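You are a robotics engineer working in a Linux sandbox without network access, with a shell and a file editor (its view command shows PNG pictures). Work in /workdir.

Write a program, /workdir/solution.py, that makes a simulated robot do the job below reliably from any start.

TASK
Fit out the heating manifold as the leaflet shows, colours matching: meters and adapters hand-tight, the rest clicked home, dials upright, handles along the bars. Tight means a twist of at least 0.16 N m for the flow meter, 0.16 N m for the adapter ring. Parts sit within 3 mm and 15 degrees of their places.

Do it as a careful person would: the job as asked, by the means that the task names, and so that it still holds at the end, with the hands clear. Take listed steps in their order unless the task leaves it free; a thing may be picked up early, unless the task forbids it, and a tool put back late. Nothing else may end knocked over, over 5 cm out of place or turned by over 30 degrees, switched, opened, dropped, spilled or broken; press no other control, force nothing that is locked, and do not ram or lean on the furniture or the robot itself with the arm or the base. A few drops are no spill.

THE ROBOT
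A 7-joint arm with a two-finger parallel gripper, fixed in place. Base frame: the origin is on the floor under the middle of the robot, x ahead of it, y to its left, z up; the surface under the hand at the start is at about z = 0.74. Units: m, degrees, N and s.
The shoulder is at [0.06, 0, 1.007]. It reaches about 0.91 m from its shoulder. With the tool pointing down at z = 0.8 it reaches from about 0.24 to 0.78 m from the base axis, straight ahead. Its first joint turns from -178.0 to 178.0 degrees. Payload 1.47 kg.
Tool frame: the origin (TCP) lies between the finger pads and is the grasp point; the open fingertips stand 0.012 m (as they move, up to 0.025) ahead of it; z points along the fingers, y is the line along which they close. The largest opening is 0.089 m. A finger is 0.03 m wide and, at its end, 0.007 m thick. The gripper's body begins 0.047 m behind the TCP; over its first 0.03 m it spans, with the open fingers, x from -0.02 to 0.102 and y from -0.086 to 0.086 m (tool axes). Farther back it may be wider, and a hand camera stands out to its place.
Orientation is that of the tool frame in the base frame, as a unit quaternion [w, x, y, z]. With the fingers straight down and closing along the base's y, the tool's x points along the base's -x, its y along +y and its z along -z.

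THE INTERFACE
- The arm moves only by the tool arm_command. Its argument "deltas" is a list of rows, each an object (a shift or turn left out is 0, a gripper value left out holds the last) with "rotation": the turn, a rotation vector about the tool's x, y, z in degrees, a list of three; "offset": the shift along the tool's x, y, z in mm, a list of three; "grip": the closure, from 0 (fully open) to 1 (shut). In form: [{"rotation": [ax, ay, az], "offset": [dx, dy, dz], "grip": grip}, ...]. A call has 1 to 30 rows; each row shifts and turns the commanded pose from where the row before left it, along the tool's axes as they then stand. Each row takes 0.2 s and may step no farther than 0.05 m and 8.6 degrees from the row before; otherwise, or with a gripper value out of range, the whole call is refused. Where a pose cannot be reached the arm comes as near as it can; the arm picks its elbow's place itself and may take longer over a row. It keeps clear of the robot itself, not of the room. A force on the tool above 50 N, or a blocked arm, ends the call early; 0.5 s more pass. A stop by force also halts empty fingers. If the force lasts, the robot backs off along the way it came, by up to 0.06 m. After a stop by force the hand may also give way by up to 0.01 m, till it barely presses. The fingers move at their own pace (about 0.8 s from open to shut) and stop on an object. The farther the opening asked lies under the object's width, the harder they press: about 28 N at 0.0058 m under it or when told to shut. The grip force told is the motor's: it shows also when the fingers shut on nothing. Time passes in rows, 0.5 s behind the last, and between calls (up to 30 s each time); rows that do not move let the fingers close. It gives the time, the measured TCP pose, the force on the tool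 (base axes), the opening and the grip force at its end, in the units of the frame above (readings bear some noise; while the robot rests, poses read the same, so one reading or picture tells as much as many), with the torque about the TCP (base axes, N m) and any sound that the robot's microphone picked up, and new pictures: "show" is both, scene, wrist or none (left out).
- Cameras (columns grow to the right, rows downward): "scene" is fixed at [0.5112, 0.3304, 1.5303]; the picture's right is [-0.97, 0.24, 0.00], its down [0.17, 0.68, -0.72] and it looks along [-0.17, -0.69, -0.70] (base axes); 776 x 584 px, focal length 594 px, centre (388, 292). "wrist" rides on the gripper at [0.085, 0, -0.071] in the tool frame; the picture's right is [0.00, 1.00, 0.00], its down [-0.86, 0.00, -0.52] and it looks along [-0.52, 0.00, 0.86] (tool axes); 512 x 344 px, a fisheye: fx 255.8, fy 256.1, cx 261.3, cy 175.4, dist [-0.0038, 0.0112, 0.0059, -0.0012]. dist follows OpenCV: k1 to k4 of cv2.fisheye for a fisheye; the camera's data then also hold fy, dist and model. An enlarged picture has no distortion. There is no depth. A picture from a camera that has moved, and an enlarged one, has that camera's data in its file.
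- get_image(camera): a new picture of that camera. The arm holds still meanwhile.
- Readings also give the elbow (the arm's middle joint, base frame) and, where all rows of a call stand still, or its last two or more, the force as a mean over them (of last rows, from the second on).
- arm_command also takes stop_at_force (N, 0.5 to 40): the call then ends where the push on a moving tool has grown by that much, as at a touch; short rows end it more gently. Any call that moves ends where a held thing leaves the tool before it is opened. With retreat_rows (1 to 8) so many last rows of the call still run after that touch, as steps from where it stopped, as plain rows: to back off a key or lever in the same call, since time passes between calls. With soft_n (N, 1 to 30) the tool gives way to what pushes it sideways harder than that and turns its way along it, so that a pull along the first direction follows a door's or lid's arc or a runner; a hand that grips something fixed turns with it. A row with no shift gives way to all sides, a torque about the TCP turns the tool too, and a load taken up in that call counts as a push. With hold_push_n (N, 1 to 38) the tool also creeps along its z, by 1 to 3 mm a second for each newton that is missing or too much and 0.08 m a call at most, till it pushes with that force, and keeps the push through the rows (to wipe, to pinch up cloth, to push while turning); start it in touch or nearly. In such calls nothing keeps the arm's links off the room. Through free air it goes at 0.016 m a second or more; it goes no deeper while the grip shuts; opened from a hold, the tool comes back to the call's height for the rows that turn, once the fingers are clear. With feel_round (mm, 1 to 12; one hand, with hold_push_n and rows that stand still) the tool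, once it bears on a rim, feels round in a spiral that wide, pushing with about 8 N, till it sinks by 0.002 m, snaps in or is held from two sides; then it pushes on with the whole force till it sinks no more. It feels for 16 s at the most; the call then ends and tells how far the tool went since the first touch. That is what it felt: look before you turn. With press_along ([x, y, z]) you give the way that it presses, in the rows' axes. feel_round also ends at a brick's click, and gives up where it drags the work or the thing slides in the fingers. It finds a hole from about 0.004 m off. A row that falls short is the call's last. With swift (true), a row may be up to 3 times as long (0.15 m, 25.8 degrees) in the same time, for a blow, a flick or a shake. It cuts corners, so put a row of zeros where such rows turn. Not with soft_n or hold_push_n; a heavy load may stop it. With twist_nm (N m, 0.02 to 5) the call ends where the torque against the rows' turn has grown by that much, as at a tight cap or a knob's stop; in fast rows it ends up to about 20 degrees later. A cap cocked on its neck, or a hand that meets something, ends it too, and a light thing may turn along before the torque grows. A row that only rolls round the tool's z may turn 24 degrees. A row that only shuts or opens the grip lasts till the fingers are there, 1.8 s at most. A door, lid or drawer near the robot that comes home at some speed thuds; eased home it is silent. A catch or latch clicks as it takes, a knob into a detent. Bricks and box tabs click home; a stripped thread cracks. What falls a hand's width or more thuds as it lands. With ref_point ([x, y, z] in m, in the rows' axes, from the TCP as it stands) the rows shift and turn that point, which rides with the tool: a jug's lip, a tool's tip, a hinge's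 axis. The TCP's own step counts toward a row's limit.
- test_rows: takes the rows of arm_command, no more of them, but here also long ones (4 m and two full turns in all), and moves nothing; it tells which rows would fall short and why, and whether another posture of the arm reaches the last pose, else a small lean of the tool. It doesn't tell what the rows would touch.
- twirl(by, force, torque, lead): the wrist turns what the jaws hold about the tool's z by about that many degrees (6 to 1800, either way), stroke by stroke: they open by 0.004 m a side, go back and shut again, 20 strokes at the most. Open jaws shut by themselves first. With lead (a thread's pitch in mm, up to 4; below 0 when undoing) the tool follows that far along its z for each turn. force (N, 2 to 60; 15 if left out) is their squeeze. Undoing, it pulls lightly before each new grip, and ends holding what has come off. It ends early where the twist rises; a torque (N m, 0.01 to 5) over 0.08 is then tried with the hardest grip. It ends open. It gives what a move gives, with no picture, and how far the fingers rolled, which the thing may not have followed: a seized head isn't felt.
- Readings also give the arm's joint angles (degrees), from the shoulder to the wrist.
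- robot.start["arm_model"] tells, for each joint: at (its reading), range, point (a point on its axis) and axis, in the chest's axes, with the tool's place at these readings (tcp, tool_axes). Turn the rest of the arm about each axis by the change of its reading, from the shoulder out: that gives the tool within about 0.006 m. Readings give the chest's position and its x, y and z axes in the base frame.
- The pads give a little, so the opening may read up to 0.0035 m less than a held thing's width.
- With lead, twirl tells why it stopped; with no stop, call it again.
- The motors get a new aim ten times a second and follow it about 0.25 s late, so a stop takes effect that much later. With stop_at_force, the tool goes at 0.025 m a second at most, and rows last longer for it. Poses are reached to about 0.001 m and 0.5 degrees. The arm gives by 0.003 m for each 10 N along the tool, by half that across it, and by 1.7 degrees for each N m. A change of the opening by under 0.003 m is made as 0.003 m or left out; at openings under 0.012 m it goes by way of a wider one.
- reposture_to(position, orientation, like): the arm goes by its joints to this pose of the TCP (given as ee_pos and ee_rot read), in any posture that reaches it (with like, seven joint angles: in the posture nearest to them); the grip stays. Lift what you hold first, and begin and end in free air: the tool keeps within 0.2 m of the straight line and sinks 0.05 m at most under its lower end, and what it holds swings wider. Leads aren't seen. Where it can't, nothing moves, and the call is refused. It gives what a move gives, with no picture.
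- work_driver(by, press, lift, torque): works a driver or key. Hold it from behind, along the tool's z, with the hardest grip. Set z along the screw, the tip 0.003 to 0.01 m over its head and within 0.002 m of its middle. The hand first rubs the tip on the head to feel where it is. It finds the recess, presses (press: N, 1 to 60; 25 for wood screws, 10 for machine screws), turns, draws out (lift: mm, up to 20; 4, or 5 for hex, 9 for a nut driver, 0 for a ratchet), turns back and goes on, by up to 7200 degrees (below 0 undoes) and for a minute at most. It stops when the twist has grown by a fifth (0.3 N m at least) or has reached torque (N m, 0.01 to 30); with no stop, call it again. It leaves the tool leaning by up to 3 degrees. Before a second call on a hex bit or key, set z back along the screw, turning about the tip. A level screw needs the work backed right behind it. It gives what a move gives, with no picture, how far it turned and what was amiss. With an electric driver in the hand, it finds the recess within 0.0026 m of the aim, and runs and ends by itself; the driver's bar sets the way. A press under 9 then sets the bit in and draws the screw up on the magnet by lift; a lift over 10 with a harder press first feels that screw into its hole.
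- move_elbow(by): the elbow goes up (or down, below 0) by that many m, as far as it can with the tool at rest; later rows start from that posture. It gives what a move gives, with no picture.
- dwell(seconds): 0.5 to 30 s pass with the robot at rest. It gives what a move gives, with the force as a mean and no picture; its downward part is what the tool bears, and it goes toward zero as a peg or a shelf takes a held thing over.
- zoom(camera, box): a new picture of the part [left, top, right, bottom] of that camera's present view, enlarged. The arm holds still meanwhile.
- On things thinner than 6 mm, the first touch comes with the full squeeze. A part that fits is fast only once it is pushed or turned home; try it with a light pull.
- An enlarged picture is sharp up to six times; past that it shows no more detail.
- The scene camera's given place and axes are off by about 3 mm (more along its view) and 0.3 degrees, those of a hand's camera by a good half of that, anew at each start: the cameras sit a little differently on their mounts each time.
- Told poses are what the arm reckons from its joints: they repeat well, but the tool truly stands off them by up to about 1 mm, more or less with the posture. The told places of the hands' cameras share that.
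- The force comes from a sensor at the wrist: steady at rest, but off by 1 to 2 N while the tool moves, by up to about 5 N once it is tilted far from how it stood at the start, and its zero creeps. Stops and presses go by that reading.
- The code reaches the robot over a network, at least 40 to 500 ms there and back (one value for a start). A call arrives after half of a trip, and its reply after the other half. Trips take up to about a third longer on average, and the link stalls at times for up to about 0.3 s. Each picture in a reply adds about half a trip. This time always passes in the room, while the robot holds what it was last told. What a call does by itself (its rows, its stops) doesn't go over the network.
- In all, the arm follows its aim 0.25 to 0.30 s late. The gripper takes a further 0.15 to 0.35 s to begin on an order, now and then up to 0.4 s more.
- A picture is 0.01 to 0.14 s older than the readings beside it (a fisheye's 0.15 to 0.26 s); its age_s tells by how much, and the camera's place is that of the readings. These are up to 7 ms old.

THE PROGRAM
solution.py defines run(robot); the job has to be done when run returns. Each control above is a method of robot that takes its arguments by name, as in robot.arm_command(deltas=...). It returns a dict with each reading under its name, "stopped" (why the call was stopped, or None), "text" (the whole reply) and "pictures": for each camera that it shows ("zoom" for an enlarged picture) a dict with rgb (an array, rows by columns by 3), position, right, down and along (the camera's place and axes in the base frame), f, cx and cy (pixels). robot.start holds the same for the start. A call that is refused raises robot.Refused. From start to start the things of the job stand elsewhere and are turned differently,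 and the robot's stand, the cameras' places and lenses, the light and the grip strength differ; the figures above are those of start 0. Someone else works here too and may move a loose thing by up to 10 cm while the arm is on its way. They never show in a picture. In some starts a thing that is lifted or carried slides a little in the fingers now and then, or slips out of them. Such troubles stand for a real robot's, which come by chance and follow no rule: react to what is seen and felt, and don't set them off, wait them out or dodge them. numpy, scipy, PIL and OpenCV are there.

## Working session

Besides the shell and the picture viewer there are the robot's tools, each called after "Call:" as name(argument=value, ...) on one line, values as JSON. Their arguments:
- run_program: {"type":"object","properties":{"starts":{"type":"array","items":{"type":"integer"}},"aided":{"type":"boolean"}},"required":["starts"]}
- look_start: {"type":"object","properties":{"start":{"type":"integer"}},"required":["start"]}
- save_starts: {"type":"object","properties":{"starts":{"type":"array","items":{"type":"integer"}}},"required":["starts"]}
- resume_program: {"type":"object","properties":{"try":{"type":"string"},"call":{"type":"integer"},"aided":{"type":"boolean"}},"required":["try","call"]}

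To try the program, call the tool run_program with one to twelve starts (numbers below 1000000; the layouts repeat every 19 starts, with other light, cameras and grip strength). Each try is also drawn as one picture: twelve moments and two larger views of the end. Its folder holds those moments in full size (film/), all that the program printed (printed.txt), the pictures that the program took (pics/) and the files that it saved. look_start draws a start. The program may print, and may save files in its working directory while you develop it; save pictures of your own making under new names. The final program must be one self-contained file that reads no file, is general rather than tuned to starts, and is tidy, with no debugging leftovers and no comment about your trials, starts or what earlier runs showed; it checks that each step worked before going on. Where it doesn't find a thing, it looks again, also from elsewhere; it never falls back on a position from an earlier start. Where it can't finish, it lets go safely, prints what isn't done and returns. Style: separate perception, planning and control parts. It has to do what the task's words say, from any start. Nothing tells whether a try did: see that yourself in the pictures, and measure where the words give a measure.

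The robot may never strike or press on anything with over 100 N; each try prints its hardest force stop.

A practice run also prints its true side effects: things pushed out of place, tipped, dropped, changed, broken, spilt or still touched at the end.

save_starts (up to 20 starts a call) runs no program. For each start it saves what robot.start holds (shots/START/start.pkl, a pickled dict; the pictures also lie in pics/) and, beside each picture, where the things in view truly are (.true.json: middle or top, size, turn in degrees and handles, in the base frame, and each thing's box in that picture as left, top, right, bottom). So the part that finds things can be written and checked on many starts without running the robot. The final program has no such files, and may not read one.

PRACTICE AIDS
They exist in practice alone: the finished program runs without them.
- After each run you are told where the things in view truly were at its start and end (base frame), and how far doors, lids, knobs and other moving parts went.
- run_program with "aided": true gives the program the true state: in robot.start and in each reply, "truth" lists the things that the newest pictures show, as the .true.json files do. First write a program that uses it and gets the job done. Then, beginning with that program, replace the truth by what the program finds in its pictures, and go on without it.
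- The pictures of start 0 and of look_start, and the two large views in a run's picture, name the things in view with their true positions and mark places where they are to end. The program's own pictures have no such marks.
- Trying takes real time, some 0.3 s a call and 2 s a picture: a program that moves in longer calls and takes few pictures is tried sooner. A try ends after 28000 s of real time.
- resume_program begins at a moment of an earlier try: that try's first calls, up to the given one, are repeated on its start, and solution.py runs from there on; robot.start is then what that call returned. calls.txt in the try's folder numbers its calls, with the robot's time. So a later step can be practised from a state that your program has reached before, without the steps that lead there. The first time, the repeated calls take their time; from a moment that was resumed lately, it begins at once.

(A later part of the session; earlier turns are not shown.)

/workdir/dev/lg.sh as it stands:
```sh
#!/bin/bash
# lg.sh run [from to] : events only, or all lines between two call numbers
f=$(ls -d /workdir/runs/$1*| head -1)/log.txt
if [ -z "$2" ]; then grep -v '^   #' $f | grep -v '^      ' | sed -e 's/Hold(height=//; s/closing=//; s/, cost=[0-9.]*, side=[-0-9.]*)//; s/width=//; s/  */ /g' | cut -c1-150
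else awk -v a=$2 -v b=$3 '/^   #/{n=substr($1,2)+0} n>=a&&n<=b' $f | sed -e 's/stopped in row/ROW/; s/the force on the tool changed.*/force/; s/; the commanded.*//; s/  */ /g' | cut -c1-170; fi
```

```bash
cd /workdir; cat src/f_job.py
```

```text
# =============================================================================
# The job
# =============================================================================

class Scout:
    """Gets about over the bench and looks at it."""
    # Places on the manifold to look down on, and from how high: the whole bench, then its nooks.
    OVERVIEW = [(0, 100, 420), (-340, 90, 420), (-340, -120, 420), (0, -130, 420), (340, -120, 420), (340, 90, 420)]
    NOOKS = [(-110, 0, 330), (60, 0, 330), (170, 160, 350), (-170, 160, 350), (-480, 170, 350), (-500, -150, 350),
             (-170, -210, 350), (170, -210, 350), (460, -190, 350), (460, 170, 350)]

    def __init__(self, robot):
        self.arm = Arm(robot)
        self.cameras = Cameras(robot, self.arm)
        self.bench = Bench()
        self.planner = Planner(Kinematics(robot.start), self.bench)
        self.held = None
        self.searches = 0

    def rise(self, height):
        self.arm.slide(shift(z=height) @ self.arm.pose)

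    def go(self, goal, opening=None):
        """Moves over all things to a pose in free air."""
        carried = self.held and self.held.carried
        points = hand_points(*{round(self.arm.opening), round(opening or self.arm.opening)})
        if carried:
            points = np.concatenate([points, mapped(carried.pose, carried.kind.outline)])
        self.planner.joints = self.arm.joints
        route = self.planner.route(self.arm.pose, goal, points, carried)
        if not alike(route[0], self.arm.pose, 2):
            self.arm.slide(route[0])
        self.arm.follow(route, opening, Arm.CARRYING if carried else Arm.STRIDE)
        arrived = alike(route[-1], self.arm.pose, 8)
        self.unwind(points)
        if not arrived:
            raise Setback("the arm does not get there")
        self.arm.slide(goal)
        self.planner.joints = self.arm.joints
        self.check_grip()

    def unwind(self, points):
        """Brings the elbow back over the arm if it has wandered to a side."""
        self.planner.joints = self.arm.joints
        (joints,), (reached,) = self.planner.kinematics.solve(self.arm.pose[None])
        if reached and np.abs(joints - self.arm.joints).max() > (55 if self.held else 28):
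            lift = self.planner.swing_room(joints, points)
            if lift > 0:
                self.rise(lift)
            self.arm.reposture(self.arm.pose, joints)

    def check_grip(self):
        if self.held and self.arm.opening < self.held.hold.width - 5:
            raise Setback(f"the {self.held.carried.kind.name} slipped out of the fingers")

    def screens(self):
        """What hides the bench from the hand camera, loose parts and the hand aside."""
        held = self.held.carried.kind.hull if self.held else []
        return self.bench.screens() + [block.at(self.arm.pose @ self.held.carried.pose) for block in held]

    def look_down(self, place, height):
        """A view from that high over a place on the table."""
        place = np.append(place[:2], TABLE)
        self.go(self.planner.viewpoint(place, height), WIDEST)
        return self.cameras.zoom(place, 256, self.screens())

    def measure_manifold(self, rough):
        """Measures its pose and the hand camera's mount from close by."""
        self.bench.place_manifold(rough)
        views = []
        for x, y, heading in ((-20, 0, 180), (-90, 0, 180), (0, -10, 90), (70, 0, 0), (-10, 10, -45)):
            with contextlib.suppress(Setback):
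                self.go(rough @ shift(x, y, 195) @ hand_pose(heading, 0), WIDEST)
                views.append(self.cameras.zoom(mapped(rough, [x - 20 * np.cos(np.radians(heading)), 0, 80]), 256))
        if len(views) < 3:
            raise Setback("the manifold cannot be looked at")
        manifold, mount, found = calibrate(views, rough)
        if found < 0.6:
            raise Setback("the manifold is not where it seemed to be")
        self.bench.place_manifold(manifold)
        self.cameras.mount = mount

    def find_manifold(self):
        """Looks for it with the fixed camera, and again with the arm swung out of the way."""
        for side in (40, -40, 80, -80):
            rough, fit = spot_manifold(self.cameras.scene())
            if fit > 0.3:
                with contextlib.suppress(Setback):
                    return self.measure_manifold(rough)
            self.rise(TABLE + 380 - self.arm.pose[2, 3])
            self.arm.follow(turn(z=np.linspace(0, side, 60)) @ self.arm.pose)
        raise Setback("the manifold is not to be seen")

    def read_leaflet(self):
        """The actuators' colours from the valve end on."""
        for height, offset in ((310, 180), (360, 140), (270, 220), (400, 220)):
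            with contextlib.suppress(Setback):
                plan = mapped(self.bench.leaflet, PLAN_PANEL.pose[:3, 3])
                self.go(self.planner.viewpoint(plan, height, (35, 50, 65), [offset]), WIDEST)
                leaflet = find_leaflet(self.cameras.whole(), self.bench.manifold)
                if leaflet is not None:
                    self.bench.leaflet = leaflet
                    view = self.cameras.zoom(mapped(leaflet, PLAN_PANEL.pose[:3, 3]), 200)
                    order = read_actuator_order(view, leaflet)
                    if order:
                        return order
        raise Setback("the leaflet cannot be read")

    def survey(self):
        """Finds the loose parts."""
        views = []
        for x, y, height in self.OVERVIEW:
            with contextlib.suppress(Setback):
                views.append(self.look_down(mapped(self.bench.manifold, [x, y, 0]), height))
        if not views:
            raise Setback("the bench cannot be looked at")
        self.cameras.grey = np.median([view.grey for view in views], 0)
        for view in views:
            view.grey = self.cameras.grey
            self.bench.take_in(view)
        self.search(KINDS, [(mapped(self.bench.manifold, [x, y, 0]), height) for x, y, height in self.NOOKS])

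    def search(self, kinds, places):
        """Looks down on one place after the other till no part of these kinds is missing."""
        for place, height in places:
            if all(self.bench.missing(kind) <= 0 for kind in kinds):
                return
            self.scan(place, height)

    def scan(self, place, height=330):
        with contextlib.suppress(Setback):
            self.bench.take_in(self.look_down(place, height))

    def search_round(self, place, kind):
        """Looks farther and farther from a place, each time from new points, as long as such a part is missing."""
        self.searches += 1
        aside = mapped(turn(z=137 * self.searches), [40, 0, 0])
        places = [(mapped(self.bench.manifold, aside + [x, y, 0]), height)
                  for x, y, height in self.OVERVIEW + self.NOOKS]
        self.search([kind], sorted(places, key=lambda entry: norm((entry[0] - place)[:2]) - entry[1]))

    def sight(self, part):
        """The part as it shows now, from here or else from higher up."""
        for look in (lambda: self.cameras.zoom(part.middle, 280, self.screens()),
                     lambda: self.look_down(part.middle, 330)):
            seen = [other for other in self.bench.take_in(look()) if other.kind is part.kind]
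            seen = min(seen, key=lambda other: norm(other.middle - part.middle), default=None)
            if seen and norm(seen.middle - part.middle) < 25:
                return seen
        self.bench.forget(part)
        raise Setback(f"the {part.kind.name} is not where it was")

    def look_at_held(self, locate=as_slid):
        """Measures how the part lies between the fingers, and returns whether that is news."""
        carried = self.held.carried
        view = self.cameras.zoom(mapped(self.arm.pose, carried.middle), 190)
        tool = view.told @ inv(LENS)
        part = Part(carried.kind, tool @ carried.pose)
        seen = locate(view, part, moved_to(tool, mapped(part.pose, self.held.hold.point)))
        self.held.carried = Part(carried.kind, inv(tool) @ with_dial_read(view, seen or part).pose)
        return seen is not None


class Handler(Scout):
    """Picks loose parts up, sets them down and stands them up."""

    def take(self, part, seat, shifted=False):
        """Picks a part up for its next move toward the seat; one that has just been shifted is not shifted again."""
        for looks in range(6):
            grasp = self.planner.move_for(part, seat, forward_only=shifted) or self.planner.move_for(part, seat)
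            if grasp is None:
                self.planner.shunned.append(part.pose)
                raise Setback(f"there is no way to grasp the {part.kind.name}")
            if looks == 5 or looks and alike(self.planner.favoured, grasp.tool, 15):
                break
            with self.planner.trying(grasp.tool):
                self.go(self.planner.hover(grasp.tool, WIDEST), WIDEST)
            self.planner.favoured = grasp.tool
            part = self.sight(part)
        self.planner.favoured = None
        self.pinch(part, grasp)
        aside = self.planner.way_out(self.arm.pose, grasp)
        if aside.any():
            self.arm.touch(shift(*aside + UP) @ self.arm.pose, 1.5, 8)

    def pinch(self, part, grasp):
        """Comes down over the part and shuts the fingers on it."""
        with self.planner.trying(grasp.tool):
            self.go(self.planner.hover(grasp.tool, grasp.opening), grasp.opening)
            with self.bench.testing(part):
                if self.arm.touch(grasp.tool, 4, 5) and not alike(grasp.tool, self.arm.pose, 2):
                    raise Setback(f"the hand met something on its way down to the {part.kind.name}")
                self.arm.grip(0)
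                self.bench.forget(part)
                if not self.holds_as_planned(part, grasp):
                    self.arm.grip(grasp.opening)
                    self.held = None
                    raise Setback(f"the {part.kind.name} does not lie between the fingers as expected")

    def holds_as_planned(self, part, grasp):
        """Checks by their opening and by sight what the fingers have shut on."""
        if grasp.hold.skew and self.arm.opening > 7:
            grasp.hold = replace(grasp.hold, width=round(self.arm.opening))
        if abs(self.arm.opening - grasp.hold.width + 1) > 4:
            return False
        grasp.carried = Part(part.kind, inv(self.arm.pose) @ part.pose)
        grasp.carried.pose[1, 3] -= mapped(grasp.carried.pose, grasp.hold.point)[1]
        self.held = grasp
        self.look_at_held(as_pinched)
        return (self.arm.pose @ grasp.carried.pose)[:3, 2] @ part.pose[:3, 2] > 0

    def release(self, gap):
        self.arm.grip(min(self.held.hold.width + 2 * gap, WIDEST))
        self.held = None

    def set_down(self, seat, near=None):
        """Puts the held part on the table, upright if it can, and returns it."""
        held, width = self.held, self.held.hold.width
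        for _ in range(3):
            lean = self.planner.attainable(held.carried, width, held.lean or 0)
            tool = self.planner.placing(held.carried, width, lean, seat, self.arm.pose[:3, 3] if near is None else near)
            spot = mapped(tool, held.carried.middle)
            with self.planner.trying(tool):
                self.go(shift(z=Planner.CARRY + 3) @ tool)
            if not self.look_at_held():
                break
        tool = self.planner.lowered(held.carried, width, lean, heading_of(tool), spot)
        self.arm.slide(shift(z=Planner.CARRY) @ tool)
        if self.arm.touch(shift(z=4) @ tool, 4, 5) and not alike(tool, self.arm.pose, 9):
            self.planner.shunned.append(tool)
            raise Setback("something is in the way on the table")
        self.arm.touch(shift(z=-18) @ tool, 0.8, 2.5)
        self.check_grip()
        part = Part(held.carried.kind, self.arm.pose @ held.carried.pose, 0.6)
        part.pose = came_to_rest(part, lean)
        self.release(8)
        self.bench.loose.append(part)
        self.rise(30)
        return part

    def let_go(self):
        """Gets the hand clear and empty; what it still holds is put on the table."""
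        for _ in range(3):
            try:
                stuck = self.arm.touch(shift(z=30) @ self.arm.pose, 4, 12)
                if self.arm.opening < 4:
                    self.held = None
                if self.held and stuck:
                    self.release(4)
                    self.rise(40)
                if self.held and self.arm.opening < self.held.hold.width - 5:
                    self.held.hold = replace(self.held.hold, width=round(self.arm.opening))
                    self.held.carried.pose = shift(z=18) @ self.held.carried.pose
                if self.held:
                    self.set_down(self.bench.seat_for(self.held.carried.kind))
                return
            except Setback as setback:
                print(f"Putting the part down: {setback}; trying again")
        if self.held:
            self.arm.touch(shift(z=TABLE - self.arm.pose[2, 3]) @ self.arm.pose, 2, 4)
            self.release(6)
            self.arm.touch(shift(z=60) @ self.arm.pose, 4, 12)

    def make_room(self, part):
        """Moves loose parts aside that hinder grasping this one."""
        for _ in range(3):
            other = self.planner.hindrance(part)
            if other is None:
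                return
            self.take(other, self.bench.seat_for(other.kind))
            self.set_down(self.bench.seat_for(other.kind), part.middle + 300 * unit(other.middle - part.middle))
            part = self.bench.latest(part)

    def choose(self, seat):
        """The loose part to be fetched for the seat; if none is known, it is searched for."""
        if not self.bench.of_kind(seat.kind):
            self.search_round(seat.pose(self.bench.manifold)[:3, 3], seat.kind)
        if not self.bench.of_kind(seat.kind):
            raise Missing(f"no {seat.kind.name} is to be seen")
        return self.planner.next_part(seat)

    def fetch(self, seat):
        """Gets a part for the seat into the hand, upright and held from above."""
        self.make_room(self.choose(seat))
        part, shifted = self.choose(seat), False
        for _ in range(6):
            self.take(part, seat, shifted)
            if self.held.lean is None:
                return
            shifted = abs(self.held.lean - lean_of(self.arm.pose @ self.held.carried.pose)) < 20
            part = self.set_down(seat)
        raise Setback(f"the {seat.kind.name} does not come to stand")


class Fitter(Handler):
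    """Fits the parts one by one."""
    TIGHT = 0.24
    ATTEMPTS = 8

    def tool_at(self, seat, heading, height):
        """The tool's pose at which the held part stands upright on the seat's axis at that height."""
        carried = self.held.carried.pose
        facing = heading + bearing((hand_pose(0, 0) @ carried)[:3, 0])
        return seat.pose(self.bench.manifold, height) @ turn(z=facing) @ inv(carried)

    def held_height(self):
        return (inv(self.bench.manifold) @ self.arm.pose @ self.held.carried.pose)[2, 3]

    def insert(self, seat):
        """Brings the held part onto its seat."""
        self.go(self.tool_at(seat, self.planner.fitting_heading(seat, self.held.carried), seat.mouth + 36))
        self.look_at_held()
        if not self.held.square:
            raise Setback(f"the {seat.kind.name} has slid in the fingers")
        mouth = seat.pose(self.bench.manifold, BAR_TOP[seat.y] + 10)[:3, 3]
        view = self.cameras.zoom(mouth, 200, self.screens()[len(PIPEWORK):])
        self.bench.manifold = refit_manifold(view, self.bench.measured)
        heading = self.planner.fitting_heading(seat, self.held.carried)
        self.arm.slide(self.tool_at(seat, heading, seat.mouth + 30))
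        if self.arm.touch(self.tool_at(seat, heading, seat.mouth + 4), 4, 5):
            raise Setback("something is in the way over the seat")
        self.arm.touch(self.tool_at(seat, heading, seat.rest - 3), 1.5 if seat.mouth < seat.rest + 20 else 2.5, 3)
        for _ in range(2):
            if self.held_height() > seat.rest + 2:
                self.arm.feel_round()
        self.check_grip()
        if self.held_height() > seat.rest + 2.5:
            raise Setback(f"the {seat.kind.name} does not go onto its seat")

    def at_seat(self, seat, heading, height):
        """The tool's pose for gripping the part that stands on the seat at that height."""
        return seat.pose(self.bench.manifold, height + seat.kind.holds[0].tcp_height) @ hand_pose(heading, 0)

    def regrip(self, seat, heading, height, facing=0.0):
        """Shuts the open fingers on the part that stands on the seat at that height."""
        hold, tool = seat.kind.holds[0], self.at_seat(seat, heading, height)
        self.arm.slide(tool, 10)
        self.arm.tare()
        self.arm.grip(0)
        part = seat.pose(self.bench.manifold, height) @ turn(z=facing)
        self.held = Grasp(tool, Part(seat.kind, inv(self.arm.pose) @ part), hold, hold.width + 7, 0)
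        self.check_grip()

    def inspect(self, seat):
        """Looks at a seat from close by, and returns the part that is on it, or None."""
        heading = 5 * self.planner.seat_costs(seat).argmin()
        self.go(self.planner.hover(self.at_seat(seat, heading, seat.mouth - 15), WIDEST), WIDEST)
        seat.filled = False
        middle = seat.pose(self.bench.manifold, seat.rest + seat.kind.height / 2)[:3, 3]
        view = self.cameras.zoom(middle, 190, self.screens())
        part = find_on_seat(view, seat, self.bench.manifold)
        seat.filled = part is not None
        return part

    def lift_off(self, seat, part):
        """Takes a part that is perched on its seat off it, and puts it on the table."""
        seat.filled = False
        grasp = self.planner.move_for(part, seat, self.planner.relief([seat.on]), forward_only=True)
        if grasp is None:
            raise Setback(f"there is no way to grasp the {part.kind.name}")
        self.pinch(part, grasp)
        if self.arm.touch(shift(z=20) @ self.arm.pose, 1.5, 15):
            raise Setback(f"the {part.kind.name} is jammed on its seat")
        self.set_down(seat)

    def retake(self, seat):
        """Takes hold of the part that was left on its seat, unless it is gone or has to be lifted off."""
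        part = self.inspect(seat)
        if part is None:
            return
        local = inv(self.bench.manifold) @ part.pose
        if lean_of(local) > 9 or norm(local[:2, 3] - [seat.x, seat.y]) > 3.5:
            return self.lift_off(seat, part)
        heading, opening = self.planner.retaking_heading(seat, part), seat.kind.holds[0].width + 9
        tool = self.at_seat(seat, heading, local[2, 3])
        self.go(self.planner.hover(tool, opening), opening)
        if self.arm.touch(tool, 4, 5) and not alike(tool, self.arm.pose, 2):
            raise Setback(f"the hand met something on its way down to the {seat.kind.name}")
        self.regrip(seat, heading, local[2, 3], bearing(local[:3, 0]))
        self.look_at_held(as_pinched)
        seat.filled = not self.comes_off()

    def true_up(self, seat):
        """Turns the held part on its seat till it faces as it should."""
        part = Part(seat.kind, self.arm.pose @ self.held.carried.pose)
        if seat.kind in THERMOMETERS.values():
            part = with_dial_read(self.cameras.zoom(part.middle, 190), part)
        askew = min(wrap(bearing((inv(self.bench.manifold) @ part.pose)[:3, 0]) - np.array(seat.kind.facings)), key=abs)
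        if abs(askew) > 20:
            raise Setback(f"the {seat.kind.name} is turned the wrong way")
        if abs(askew) > 3:
            self.arm.roll(askew, swing=4, twist_nm=0.1)

    def heading(self):
        return heading_of(inv(self.bench.manifold) @ self.arm.pose)

    def comes_off(self):
        """Tries the held part with a light pull."""
        return not self.arm.touch(shift(z=6) @ self.arm.pose, 0.4, 3)

    def push(self, seat, forces, clicks, sinking):
        """Pushes ever harder till the part clicks or the tool has sunk by that much."""
        floor = self.arm.pose[2, 3] - sinking - seat.rest + seat.home
        for force in forces:
            if self.arm.clicks == clicks and self.arm.pose[2, 3] > floor:
                self.arm.press(force)

    def click(self, seat, clicks):
        """Presses the part home: in the fingers, and if that is not enough with the fingertips on its top."""
        if seat.kind.facings:
            self.true_up(seat)
        self.push(seat, (10, 16, 22, 27, 32), clicks, 4)
        self.arm.press(1)
        self.release(4)
        if self.arm.clicks > clicks:
            return
        heading, kind = self.heading(), seat.kind
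        height = seat.rest + kind.shoulder + finger_reach(kind.straddle)
        top = seat.pose(self.bench.manifold, height) @ hand_pose(heading, 0)
        self.rise(top[2, 3] + 12 - self.arm.pose[2, 3])
        self.arm.grip(kind.straddle)
        self.arm.slide(shift(z=9) @ top)
        self.arm.touch(shift(z=-12) @ top, 1, 4)
        self.push(seat, (20, 30, 38, 38), clicks, 6)
        if self.arm.clicks == clicks:
            self.arm.touch(shift(z=-5) @ self.arm.pose, 0.4, 8)
        self.arm.press(1)
        self.rise(15)
        if self.arm.clicks == clicks:
            self.arm.grip(kind.holds[0].width + 8)
            self.regrip(seat, heading, seat.rest)
            if self.comes_off():
                raise Setback(f"the {kind.name} does not click")
            self.release(4)

    def wind_back(self, seat, start, end, turned):
        """Lets go of the part, turns the hand from the `start` heading's side to `end`, and takes hold again."""
        self.release(3.5)
        self.arm.roll((self.heading() - start + 180) % 360 - 180 + start - end)
        self.regrip(seat, end, max(seat.rest - turned * THREAD_LEAD / 360, seat.home))

    def tighten(self):
        """Turns on in small steps as long as the twist rises, and returns whether the part got tight."""
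        twists = []
        while len(twists) < 14 and (len(twists) < 4 or twists[-1] > 0.1):
            self.arm.roll(3)
            twists.append(self.arm.twist)
            if twists[-1] > self.TIGHT:
                return True
        return np.mean(twists[-4:]) > 0.85 * self.TIGHT

    def screw(self, seat, turned):
        """Starts the thread under a light push, and turns the part in stroke by stroke.

        `turned` is how far it is in already."""
        first, last = self.planner.sweep(seat)
        middle, tight = (first + last) / 2, False

        def left():
            return wrap(self.heading() - middle) + middle - last

        before = left()
        turns = np.outer(np.linspace(0, -before, int(before / 8) + 2), np.eye(6)[5])
        poses = nudged(self.arm.pose, turns, seat.pose(self.bench.manifold))
        stopped = self.arm.command(steps_of(inv(poses[:-1]) @ poses[1:]), hold_push_n=4, twist_nm=0.14)
        self.arm.press(1)
        while not tight and turned < 1.5 * THREAD_TURN:
            turned += before - left()
            self.wind_back(seat, middle, first, turned)
            before = left()
            tight = stopped and self.tighten()
            if not tight:
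                swing = Arm.ROLL if turned + before < 0.9 * THREAD_TURN else 10
                stopped = self.arm.roll(left(), THREAD_LEAD, swing, twist_nm=0.14)
        if tight and turned > 0.8 * THREAD_TURN:
            self.release(3.5)
            return
        for turned in np.arange(min(turned, THREAD_TURN), -120, last - first):
            self.wind_back(seat, middle, last, turned)
            self.arm.roll(last - first, THREAD_LEAD)
        if not self.comes_off():
            self.release(3.5)
        raise Setback(f"the {seat.kind.name} {'is cocked on its thread' if tight else 'does not get tight'}")

    def fit(self, seat):
        """Fits a part on the seat: the one that was left there, or else a loose one."""
        if seat.filled:
            self.retake(seat)
        if not self.held:
            self.fetch(seat)
        clicks, turned = self.arm.clicks, 0.0
        if seat.filled:
            turned = np.clip((seat.rest - self.held_height()) * 360 / THREAD_LEAD, 0, THREAD_TURN)
        else:
            self.insert(seat)
            seat.filled = True
        if seat.screwed:
            self.screw(seat, turned)
        else:
            self.click(seat, clicks)
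        seat.done = True
        self.rise(50)

    def recover(self, seat):
        """Gets the hand clear and empty, and looks at what has become of things."""
        self.planner.favoured = None
        place, kind = self.arm.pose[:3, 3], self.held.carried.kind if self.held else seat.kind
        self.let_go()
        if not seat.done and norm((place - seat.pose(self.bench.manifold)[:3, 3])[:2]) < 90:
            with contextlib.suppress(Setback):
                self.inspect(seat)
        self.scan(place)
        self.search_round(place, kind)

    def attempt(self, step, seat):
        """Tries a step for a seat till it works, or till there is no more hope."""
        for _ in range(self.ATTEMPTS):
            try:
                return None if seat.done else step(seat)
            except Missing as missing:
                return print(f"{seat}: {missing}")
            except Setback as setback:
                print(f"{seat}: {setback}; trying again")
                self.recover(seat)

    def bring_out(self, seat):
        """Moves the parts for this seat into the open that the ones fitted before would shut in."""
        for _ in range(seat.kind.count):
            part = self.planner.to_be_shut_in(seat)
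            if part is None:
                return
            self.make_room(part)
            self.take(self.bench.latest(part), seat)
            self.set_down(seat)

    def work(self):
        self.find_manifold()
        self.bench.seats = seats_in_order(self.read_leaflet())
        self.survey()
        for seat in {seat.kind: seat for seat in self.bench.seats}.values():
            self.attempt(self.bring_out, seat)
        for seat in 2 * self.bench.seats:
            if seat.on is None or seat.on.done:
                self.attempt(self.fit, seat)

    def report(self):
        undone = [seat for seat in self.bench.seats if not seat.done] if self.bench.seats else ["the whole job"]
        print("\n".join(f"Not done: {what}" for what in undone) or "All parts are fitted.")


def run(robot):
    fitter = Fitter(robot)
    try:
        fitter.work()
    except Setback as setback:
        print(f"Stopped: {setback}")
    finally:
        fitter.let_go()
        fitter.report()
```

```bash
cd /workdir; cat src/e_control.py
```

```text
# =============================================================================
# Control
# =============================================================================

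class Arm:
    """The arm and the gripper, commanded by poses."""
    STRIDE, CARRYING, SWING, ROLL = 40.0, 20.0, 8.0, 22.0  # the greatest steps of a row
    PAUSE = [np.zeros(6)]

    def __init__(self, robot):
        self.robot = robot
        self.clicks, self.zero = 0, 0.0
        self.note(robot.start)

    def note(self, reply):
        self.pose = shift(*1000 * np.array(reply["ee_pos"]))
        self.pose[:3, :3] = Rotation.from_quat(np.roll(reply["ee_rot"], -1)).as_matrix()
        self.joints = np.array(reply["joint angles"])
        self.opening = 1000 * reply["width"]
        self.twist = reply["moment"][2] - self.zero
        self.clicks += any(sound in str(reply.get("heard")) for sound in ("snap", "click"))

    def tare(self):
        """Takes the present twist for none."""
        self.zero += self.twist

    def command(self, steps, opening=None, **options):
        """Runs steps given in the tool's frame, and returns what stopped them, if anything did."""
        for first in range(0, len(steps), 30):
            rows = [{"offset": step[:3], "rotation": step[3:]}
                    for step in np.array(steps[first:first + 30], float).tolist()]
            if opening is not None:
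                rows[0]["grip"] = float(np.clip(1 - opening / WIDEST, 0, 1))
            try:
                reply = self.robot.arm_command(deltas=rows, **options)
            except self.robot.Refused as refusal:
                raise Setback(f"a move was refused ({refusal})") from refusal
            self.note(reply)
            if reply["stopped"]:
                return reply["stopped"].split(";")[0]
            if first + 30 < len(steps) and any("out of reach" in key for key in reply):
                return "the arm fell short"
        return None

    def steps_between(self, start, goal, stride=STRIDE):
        """Equal steps along the straight way between two poses."""
        way = steps_of(inv(start) @ goal)
        count = int(np.ceil(max(norm(way[:3]) / stride, norm(way[3:]) / self.SWING, 1e-6)))
        poses = start @ motion(np.linspace(0, 1, count + 1)[:, None] * way)
        return list(steps_of(inv(poses[:-1]) @ poses[1:]))

    def move(self, steps, opening=None):
        """Runs steps through free air and lets the arm come to rest."""
        stop = self.command(steps + self.PAUSE, opening)
        if stop:
            raise Setback(stop)

    def slide(self, goal, stride=CARRYING):
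        self.move(self.steps_between(self.pose, goal, stride))

    def follow(self, route, opening=None, stride=STRIDE):
        """Goes along closely spaced poses in as few steps as keep to them."""
        steps, last = [], self.pose
        for pose, following in zip(route, route[1:]):
            way = steps_of(inv(last) @ following)
            if norm(way[:3]) > stride or norm(way[3:]) > self.SWING:
                steps, last = steps + self.steps_between(last, pose, stride), pose
        self.move(steps + self.steps_between(last, route[-1], stride), opening)

    def touch(self, goal, stride, force):
        """Moves toward the goal till the tool meets something, and returns whether it did."""
        return bool(self.command(self.steps_between(self.pose, goal, stride), stop_at_force=force))

    def grip(self, opening):
        self.command(self.PAUSE, opening)

    def press(self, force):
        """Pushes along the tool for a second and gives way to the sides."""
        self.command(self.PAUSE * 5, hold_push_n=force, soft_n=3)

    def feel_round(self):
        """Bears on a rim and searches round it for the hole."""
        self.command(self.PAUSE * 5, hold_push_n=8, feel_round=3)
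        self.press(1)

    def roll(self, angle, lead=0.0, swing=ROLL, **options):
        """Turns about the tool's axis, clockwise from above, and returns whether that was stopped."""
        count = int(np.ceil(abs(angle) / swing))
        step = np.array([0, 0, lead / 360, 0, 0, 1]) * angle / count
        return bool(self.command([step] * count + self.PAUSE, **options))

    def reposture(self, pose, joints):
        """Goes to a pose by the joints, if the robot sees a way."""
        quaternion = np.roll(Rotation.from_matrix(pose[:3, :3]).as_quat(), 1)
        with contextlib.suppress(self.robot.Refused):
            self.note(self.robot.reposture_to(position=(pose[:3, 3] / 1000).tolist(), orientation=quaternion.tolist(),
                                              like=joints.tolist()))


class Cameras:
    """Takes pictures with the fixed camera and with the one on the gripper."""

    def __init__(self, robot, arm):
        self.robot, self.arm = robot, arm
        self.fisheye = View(robot.start["pictures"]["wrist"])
        self.mount, self.grey = np.eye(4), None

    def scene(self):
        return View(self.robot.get_image(camera="scene")["pictures"]["scene"])

    def from_hand(self, picture, screens):
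        hand = [block.at(self.arm.pose) for block in finger_blocks(self.arm.opening) + HAND_BODY[:1]]
        return View(picture, self.mount, self.grey, hand + list(screens))

    def whole(self):
        return self.from_hand(self.robot.get_image(camera="wrist")["pictures"]["wrist"], ())

    def zoom(self, target, size, screens=()):
        """An enlarged picture of a square, of that many of the hand camera's pixels, round a point."""
        middle = self.fisheye.pixels(mapped(inv(self.arm.pose @ LENS @ self.mount), target))
        middle = np.clip(middle, size / 2, np.array(self.fisheye.rgb.shape[1::-1]) - size / 2)
        box = np.concatenate([middle - size / 2, middle + size / 2]).astype(int).tolist()
        return self.from_hand(self.robot.zoom(camera="wrist", box=box)["pictures"]["zoom"], screens)
```

```bash
cd /workdir; grep -n "def with_dial_read" -B45 -A30 src/c_perception.py; grep -n "THERMOMETERS" -A12 src/b_models.py | head -80
```

```text
281-
282-    places = grid(np.arange(-150, 151, 15), np.arange(150, 351, 10), [0], [0], [0], np.arange(-24, 25, 8))
283-    stands = manifold @ motion(places)
284-    stand = stands[score(stands).argmax()]
285-    stand = climb(score, stand, stand @ shift(x=100), [6, 6, 0, 0, 0, 3])
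286-    if score(stand[None])[0] < 0.3:
287-        return None
288-    steps, _ = fit_edges([view], Shape([], [SHEET, PLAN_PANEL]),
289-                         lambda steps, view: inv(view.pose) @ stand @ motion(steps) @ lean,
290-                         [10, 10, 0, 0, 0, 3], (6, 4, 3, 2, 2))
291-    return stand @ motion(steps) @ lean
292-
293-
294-def read_actuator_order(view, leaflet):
295-    """The actuators' colours on the leaflet's plan, from the valve end on, or None."""
296-    ring = mapped(turn(z=np.arange(0, 360, 15)), [6.0, 0, 0])
297-    pixels = view.project(mapped(leaflet, np.array([ring + [x, y, 0] for x, y in PLAN_VALVES])))
298-    shares = {colour: view.sample(view.colours[COLOURS.index(colour)], pixels).mean(1) for colour in ACTUATORS}
299-    order = max(itertools.permutations(ACTUATORS), key=lambda order: sum(shares[c][i] for i, c in enumerate(order)))
300-    return order if sum(shares[colour][i] > 0.4 for i, colour in enumerate(order)) >= 2 else None
301-
302-
303-def edge_match(view, shape, poses):
304-    """For poses near the first, how well the shape's edges fall on edges of the same direction."""
305-    points, directions = shape.edges(mapped(inv(poses[0]), view.eye))
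306-    shown = np.flatnonzero(view.shows(mapped(poses[0], points)))
307-    shown = shown[::len(shown) // 150 + 1]
308-    if len(shown) < 10:
309-        return np.zeros(len(poses))
310-    points, directions = points[shown], directions[shown]
311-    x, y = unit(view.project(mapped(poses[0], points + 0.05 * directions)) - view.project(mapped(poses[0], points))).T
312-    scale = view.focal[0] / norm(poses[0, :3, 3] - view.eye)
313-    xx, xy, yy = np.moveaxis(view.sample(view.slopes(scale), view.project(mapped(poses, points))), -1, 0)
314-    strength = np.sqrt(np.maximum((xx - yy) * (y * y - x * x) - 4 * xy * x * y, 0))
315-    return (strength / (strength + 0.15)).mean(1)
316-
317-
318-def refined(view, part, pivot, spread, gates=(0.7, 0.5, 0.4, 0.4)):
319-    """The part moved, in the frame `pivot`, so that its edges fit the view."""
320-    back = inv(view.pose)
321-    steps, found = fit_edges([view], part.kind.shape, lambda steps, _: back @ nudged(part.pose, steps, pivot),
322-                             spread, gates)
323-    return Part(part.kind, nudged(part.pose, steps, pivot), found)
324-
325-
326:def with_dial_read(view, part):
327-    """The part; a thermometer turned so that the coloured field of its dial lies toward its -y."""
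328-    if part.kind not in THERMOMETERS.values():
329-        return part
330-    angles = np.arange(0, 360, 4)
331-    spokes = mapped(part.pose @ turn(z=angles), grid([0], -np.arange(6, 12.1, 1), [part.kind.height]))
332-    share = view.sample(view.colours[COLOURS.index(part.kind.colour)], view.project(spokes)).mean(1)
333-    pull = np.maximum(share - share.max() / 4, 0) @ np.exp(1j * np.radians(angles))
334-    return Part(part.kind, part.pose @ turn(z=np.angle(pull, deg=True)), part.match)
335-
336-
337-def agreement(view, kind, poses, most=400):
338-    """For poses near the first, how well a part's edges and colours agree with the view."""
339-    area, whole = colour_match(view, view.colours, kind.shape.skin, poses, most)
340-    return edge_match(view, kind.shape, poses) + 0.3 * area / whole
341-
342-
343-def rating(view, part):
344-    """How well a part whose pose has been refined agrees with the view."""
345-    return agreement(view, part.kind, part.pose[None])[0] + 0.5 * part.match
346-
347-
348-def as_pinched(view, part, pinch):
349-    """The part as the fingers have shut on it; `pinch` is the tool's frame at the line between the pads.
350-
351-    A collar may turn out to lie the other way round."""
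352-    def best_near(pose):
353-        poses = nudged(pose, steps[np.argsort(norm(steps, axis=1))], pinch)
354-        best = Part(part.kind, poses[agreement(view, part.kind, poses).argmax()])
355-        return refined(view, best, pinch, [1, 0.6, 0.2, 0.15, 0.2, 0.5])
356-
175:THERMOMETERS = {FLOW: thermometer("red"), RETURN: thermometer("blue")}
176-HANDLES = {FLOW: handle("red"), RETURN: handle("blue")}
177:KINDS = [METER, COLLAR, ADAPTER, *ACTUATORS.values(), VENT, *THERMOMETERS.values(), *HANDLES.values()]
178-
179-
180-@dataclass(eq=False)
181-class Part:
182-    kind: Kind
183-    pose: np.ndarray
184-    match: float = 1.0
185-    age: int = 0   # the number of looks since it was seen
186-
187-    @property
188-    def middle(self):
189-        return mapped(self.pose, UP * self.kind.height / 2)
--
240:    thermometers = [Seat(THERMOMETERS[y], WELLS, y, top + 2, top + 8, top + 17.4) for y, top in BAR_TOP.items()]
241-    handles = [Seat(HANDLES[y], STEMS, y, top + 6, top + 7, top + 17) for y, top in BAR_TOP.items()]
242-    return meters + collars + adapters + actuators + [vent] + thermometers + handles
243-
244-
245-THREAD_LEAD, THREAD_TURN = 1.5, 1080.0
246-WIDEST = 89.0
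247-LENS = shift(85, 0, -70.6) @ turn(y=-31.1) @ turn(z=90)
248-
249-
250-def finger_reach(opening):
251-    """How far the fingertips stand ahead of the TCP."""
252-    return np.sqrt(54.9 ** 2 - (opening / 2 - 9) ** 2) - 29.9
```

```bash
cd /workdir/dev; ./lg.sh 023_start72 | grep -n -i "thermo" | head -30; ./lg.sh 024_start76 | grep -n -i "thermo" | head -30
```

```text
160:SEAT red thermometer on the flow bar at -112 mm call 762 t 1474.1
161: sight red thermometer [ -8.7 141.4 16.1] lean 0 m0.66 moved 0.8 TRUE-est [ 1. 0.5 -0. ] tilt 0 yaw -14.0(est -13)
169:SEAT blue thermometer on the return bar at -112 mm call 790 t 1524.1
170: sight blue thermometer [-351.2 70.5 16.1] lean 0 m0.63 moved 2.4 TRUE-est [ 0.3 1. -0. ] tilt 0 yaw -131.0(est -131)
166:SEAT red thermometer on the flow bar at -112 mm call 784 t 1503.8
167: sight red thermometer [-392. -119.3 16. ] lean 0 m0.64 moved 1.4 TRUE-est [2.5 1.7 0. ] tilt 0 yaw -60.0(est -61)
175:SEAT blue thermometer on the return bar at -112 mm call 810 t 1558.9
176: sight blue thermometer [-436.3 43.8 16. ] lean 0 m0.62 moved 2.9 TRUE-est [ 1.1 0.7 -0. ] tilt 0 yaw -171.0(est -172)
```

```bash
cd /workdir/dev; ./lg.sh 023_start72 762 818; sed -n 140,176p ../src/b_models.py
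```

```text
 #762 t1474 n=4 [124.2 42.9 176.8] F [1.1 0.7 0.4] Mz 0.0 w40.0 j7 128 
SEAT red thermometer on the flow bar at -112 mm call 762 t 1474.1
 #763 t1476 n=2 [124. 42.6 185.9] F [1.1 0.7 0.2] Mz -0.01 w40.0 j7 128 
 #764 t1479 n=14 g=89 [ -7.2 141.3 150. ] F [1.1 0.8 0.2] Mz 0.0 w88.9 j7 52 
 #765 t1480 n=3 [ -7.5 141. 122.4] F [1.1 0.9 0.4] Mz 0.0 w88.9 j7 53 
 #766 zoom
 sight red thermometer [ -8.7 141.4 16.1] lean 0 m0.66 moved 0.8 TRUE-est [ 1. 0.5 -0. ] tilt 0 yaw -14.0(est -13)
 #767 t1486 n=2 g=54 [ -9.2 141.3 123.8] F [1. 1. 0.1] Mz 0.01 w53.9 j7 52 
 #768 t1486 n=2 [ -8.1 141.9 122.7] F [1. 1.1 0.2] Mz 0.0 w53.9 j7 52 
 #769 t1491 stop_=5 n=20 [ -8.5 141.8 43.1] F [0.9 0.9 0.2] Mz 0.0 w53.9 j7 54 
 #770 t1493 n=1 g=0 [ -8.5 141.7 43.1] F [1.1 0.9 0.2] Mz 0.0 w37.6 j7 54 
 #771 zoom
 inhand first [ 0.5 -0.3 0.2 -0. 0.1 0. ] m0.93 lean 0 TRUE-est [1.5 0.8 0.3] tilt 0 yaw -14.0(est -13) call 771
 took Hold(height=26, width=38, closing='across', dip=7, cost=0.0, side=0.0, skew=0.0) tilt 0 lean None cost -1.4 open 54 call 771
 #772 t1495 n=3 [ -8.8 142.1 71.4] F [ 1.1 1.1 -0.2] Mz 0.0 w37.6 j7 54 
 #773 t1498 n=14 [-111.4 45. 181. ] F [0.9 0.8 0. ] Mz 0.0 w37.6 j7 132 
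 #774 t1500 n=2 [-112.5 44.2 180.9] F [0.9 1. 0.1] Mz 0.0 w37.6 j7 132 
 #775 zoom
 inhand m1.00 lean 0 TRUE-est [0.8 0.1 0.6] tilt 0 yaw -90.0(est -90) call 775
 #776 zoom
 refit [0. 0. 0.]
 #777 t1502 n=2 [-111.5 44.7 174.4] F [1.1 1. 0.2] Mz 0.0 w37.6 j7 133 
 #778 t1504 stop_=5 n=7 [-113.1 45.8 148.7] F [0.9 0.9 0. ] Mz 0.0 w37.6 j7 134 
 #779 t1505 stop_=3 n=12 [-111.4 45.5 143.3] F [ 2.6 -0.8 -0.4] Mz -0.01 w37.6 j7 134 ROW 6: force
 FEEL at 100.1
 #780 t1510 hold_=8 feel_=3 n=5 [-111. 45.8 135.7] F [-0.5 -0.8 6.6] Mz 0.01 w37.6 j7 134 ROW 5: it sank and bears again, or is held from two sides
 #781 t1512 hold_=1 soft_=3 n=5 [-111. 45.8 135.7] F [0.6 0.3 1.2] Mz 0.0 w37.6 j7 134 
 inserted 0.5 over rest TRUE-est [-0.4 0.5 0.6] tilt 0 yaw -90.0(est -90)
 #782 zoom
 #783 t1513 twist=0.1 n=3 [-111. 45.8 135.6] F [0.7 1.1 3. ] Mz 0.0 w37.6 j7 129 
 #784 t1515 hold_=10 soft_=3 n=5 [-111.1 45.9 134.9] F [-2.2 0.8 8.4] Mz 0.01 w37.6 j7 129 
 #785 t1516 hold_=16 soft_=3 n=5 [-111. 45.8 134.2] F [-3.2 0.6 14. ] Mz 0.01 w37.6 j7 129 
 #786 t1518 hold_=22 soft_=3 n=5 [-111.2 45.6 133.5] F [-3.1 0.5 19.4] Mz 0.01 w37.6 j7 129 
 #787 t1520 hold_=27 soft_=3 n=5 [-111.2 45.3 128.8] F [-1.8 0.5 22.5] Mz 0.0 w37.6 j7 129 snap 
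 push 10 clicked 22 N
 #788 t1521 hold_=1 soft_=3 n=5 [-111.2 45.2 128.9] F [5.2 1.2 6. ] Mz -0.05 w37.6 j7 129 
 #789 t1523 n=1 g=46 [-110.7 44.6 126.7] F [1.6 1. 1.6] Mz 0.0 w46.4 j7 129 
 #790 t1524 n=4 [-110.9 44.6 177.9] F [1.1 0.8 0.3] Mz -0.01 w46.4 j7 128 
SEAT blue thermometer on the return bar at -112 mm call 790 t 1524.1
 #791 t1527 n=8 g=89 [-353.3 70.5 122. ] F [0.9 0.9 0.2] Mz 0.0 w88.4 j7 142 
 #792 t1528 n=2 [-353.5 69.4 123.4] F [1.1 0.9 0.2] Mz 0.01 w88.4 j7 141 
 #793 zoom
 sight blue thermometer [-351.2 70.5 16.1] lean 0 m0.63 moved 2.4 TRUE-est [ 0.3 1. -0. ] tilt 0 yaw -131.0(est -131)
 #794 t1532 n=2 g=54 [-351.8 70.4 123.3] F [0.9 1. 0.1] Mz 0.0 w53.7 j7 141 
 #795 t1533 n=2 [-351.2 71.1 123.3] F [0.7 0.9 0.3] Mz -0.01 w53.7 j7 141 
 #796 t1538 stop_=5 n=21 [-351.1 71.1 42.9] F [0.9 1. 0.3] Mz 0.0 w53.7 j7 142 
 #797 t1540 n=1 g=0 [-351. 71.1 43.1] F [1. 0.9 0.3] Mz 0.0 w38.1 j7 142 
 #798 zoom
 inhand first [ 0.4 -0.2 0.2 -0. 0.1 -0. ] m0.92 lean 0 TRUE-est [0.2 0.5 0.2] tilt 0 yaw -131.0(est -131) call 798
 took Hold(height=26, width=38, closing='across', dip=7, cost=0.0, side=0.0, skew=0.0) tilt 0 lean None cost -1.4 open 54 call 798
 #799 t1542 n=3 [-350.7 70.7 71.9] F [0.7 0.9 0. ] Mz 0.0 w38.1 j7 141 
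 #800 t1546 n=18 [-112.2 -45. 147.8] F [ 0.6 1. -0.3] Mz 0.01 w38.1 j7 75 
 #801 t1547 n=2 [-112.2 -45.1 148.6] F [ 0.7 1. -0.2] Mz 0.0 w38.1 j7 75 
 #802 zoom
 inhand m1.00 lean 0 TRUE-est [ 1.3 1.1 -0.2] tilt 0 yaw -90.0(est -90) call 802
 #803 zoom
 refit [0. 0. 0.]
 #804 t1549 n=2 [-112.4 -44.8 142.4] F [ 0.8 0.9 -0.2] Mz 0.0 w38.1 j7 75 
 #805 t1551 stop_=5 n=7 [-112.1 -45.1 116.3] F [ 0.8 0.8 -0.1] Mz 0.01 w38.1 j7 76 
 #806 t1553 stop_=3 n=11 [-111.9 -44.5 109.8] F [1.9 0.8 0. ] Mz 0.0 w38.1 j7 77 ROW 7: force
 FEEL at 66.6
 #807 t1567 hold_=8 feel_=3 n=5 [-111.4 -45.1 101.3] F [1. 1. 7.4] Mz -0.01 w38.1 j7 76 ROW 5: it sank and bears again, or is held from two sides
 #808 t1568 hold_=1 soft_=3 n=5 [-111.5 -45.1 101.3] F [1.3 1. 0.6] Mz 0.0 w38.1 j7 76 
 inserted -1.9 over rest TRUE-est [-0. 0.8 0. ] tilt 1 yaw -89.0(est -90)
 #809 zoom
 #810 t1570 twist=0.1 n=2 [-111.4 -45. 101.3] F [1.2 1.1 0.5] Mz -0.03 w38.1 j7 72 
 #811 t1571 hold_=10 soft_=3 n=5 [-111.5 -45.1 101.3] F [-2.4 0.8 8.9] Mz 0.0 w38.1 j7 72 
 #812 t1573 hold_=16 soft_=3 n=5 [-111.5 -45.2 100.9] F [-3.2 0.5 14.4] Mz -0.01 w38.1 j7 72 
 #813 t1575 hold_=22 soft_=3 n=5 [-111.5 -45.2 97.6] F [-2.9 1. 18.7] Mz -0.01 w38.1 j7 73 snap 
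 push 10 clicked 19 N
 #814 t1576 hold_=1 soft_=3 n=5 [-111.4 -45.5 97.6] F [4.1 0.8 3.9] Mz 0.01 w38.1 j7 72 
 #815 t1578 n=1 g=46 [-111.8 -46.9 94.6] F [1.1 0.6 1.8] Mz 0.0 w46.4 j7 73 
 #816 t1579 n=4 [-111.6 -47.2 145.1] F [0.6 0.8 0.3] Mz -0.01 w46.4 j7 70 
SEAT red handle on the flow bar at -165 mm call 816 t 1579.1
 #817 t1580 n=2 [-111.7 -47.6 160.4] F [0.8 0.7 0.3] Mz -0.01 w46.9 j7 70 
 #818 t1582 n=7 g=89 [-72.3 156.1 170.7] F [0.7 0.7 0.2] Mz -0.01 w88.9 j7 98 
    hub = Lathe([(6, 1.4, colour), (7.4, 0, colour), (10.3, 0, colour), (10.3, 14, colour), (6, 14)])
    holds = [Hold(22, 10, "y", dip=6), Hold(21, 52, "x", dip=7), Hold(14, 30, "z", cost=3), Hold(4, 20, "x", cost=4),
             Hold(20.5, 17, "z", cost=3, side=21), Hold(20.5, 17, "z", cost=3, side=-21)]
    return Kind(f"{colour} handle", Shape([hub], [bar]), colour, anchor=18, hull=stack((10, 0, 14)) + [bar.grown(0.6)],
                rests=(0, 108, 180), holds=holds, usual=2, shoulder=28, facings=(0, 180), wobble=12, tipped=(42, 90))


METER = Kind(
    "flow meter",
    Shape([Lathe([(0, 0, "brass"), (6.4, 0, "brass"), (7.9, 1.4, "brass"), (7.9, 11.2, "brass"), (12.6, 11.2, "brass"),
                  (12.6, 23, "brass"), (9, 23, "white"), (9, 57.8, "red"), (9, 60.8, "white"), (9, 62.2, "white"),
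                  (6.5, 64.9, "white"), (0, 64.9)])]),
    "brass", anchor=15, hull=stack((7.9, 0, 11), (13, 11, 23), (9, 23, 63), (6.5, 63, 65)), rests=(0, 96),
    holds=[Hold(17, 26, dip=5), Hold(44, 18, cost=0.7), Hold(32.5, 65, "z", cost=1.5)], count=3, usual=2)
VENT = Kind(
    "air vent",
    Shape([Lathe([(0, 0, "brass"), (6.6, 0, "brass"), (8, 1.5, "brass"), (8, 10.6, "brass"), (13.5, 10.6, "brass"),
                  (16, 13.7, "brass"), (16, 46.2, "brass"), (13, 49.2, "brass"), (5, 49.2, "dark"), (5, 57.3, "dark"),
                  (0, 57.3)])]),
    "brass", anchor=29, hull=stack((7.8, 0, 10), (16, 10, 50), (4.8, 50, 58)), rests=(0, 90),
    holds=[Hold(32, 32, dip=12), Hold(29, 58, "z", cost=1.5)], usual=2, straddle=14, shoulder=50)
COLLAR = Kind(
    "locking collar",
    Shape([Lathe([(14.2, 0, "red"), (16.4, 0, "red"), (16.4, 15.8, "red"), (9.3, 15.8, "red"), (9.3, 12.9, "red"),
                  (14.2, 12.9, "red")])]),
    "red", anchor=10, hull=stack((16, 0, 16)), rests=(0, 90, 180),
    holds=[Hold(10, 32, dip=7), Hold(5, 32, dip=7, cost=2), Hold(8, 16, "z", cost=2)],
    count=3, usual=3, straddle=21.5, shoulder=16, wobble=15)
ADAPTER = Kind(
    "adapter ring",
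    Shape([Lathe([(14.3, 0.4, "grey"), (20.9, 0.4, "grey"), (20.9, 9.9, "dark"), (17, 9.9, "grey"), (17, 18.8, "grey"),
                  (14.3, 18.8, "dark")])]),
    "dark", anchor=10, hull=stack((21, 0, 10), (17, 10, 19)), rests=(0, 180, 90, 114),
    holds=[Hold(7, 42, dip=5.2), Hold(9.5, 19, "z", cost=2)], count=3, usual=2, wobble=15)
ACTUATORS = {colour: actuator(colour) for colour in ("green", "orange", "purple")}
THERMOMETERS = {FLOW: thermometer("red"), RETURN: thermometer("blue")}
HANDLES = {FLOW: handle("red"), RETURN: handle("blue")}
```

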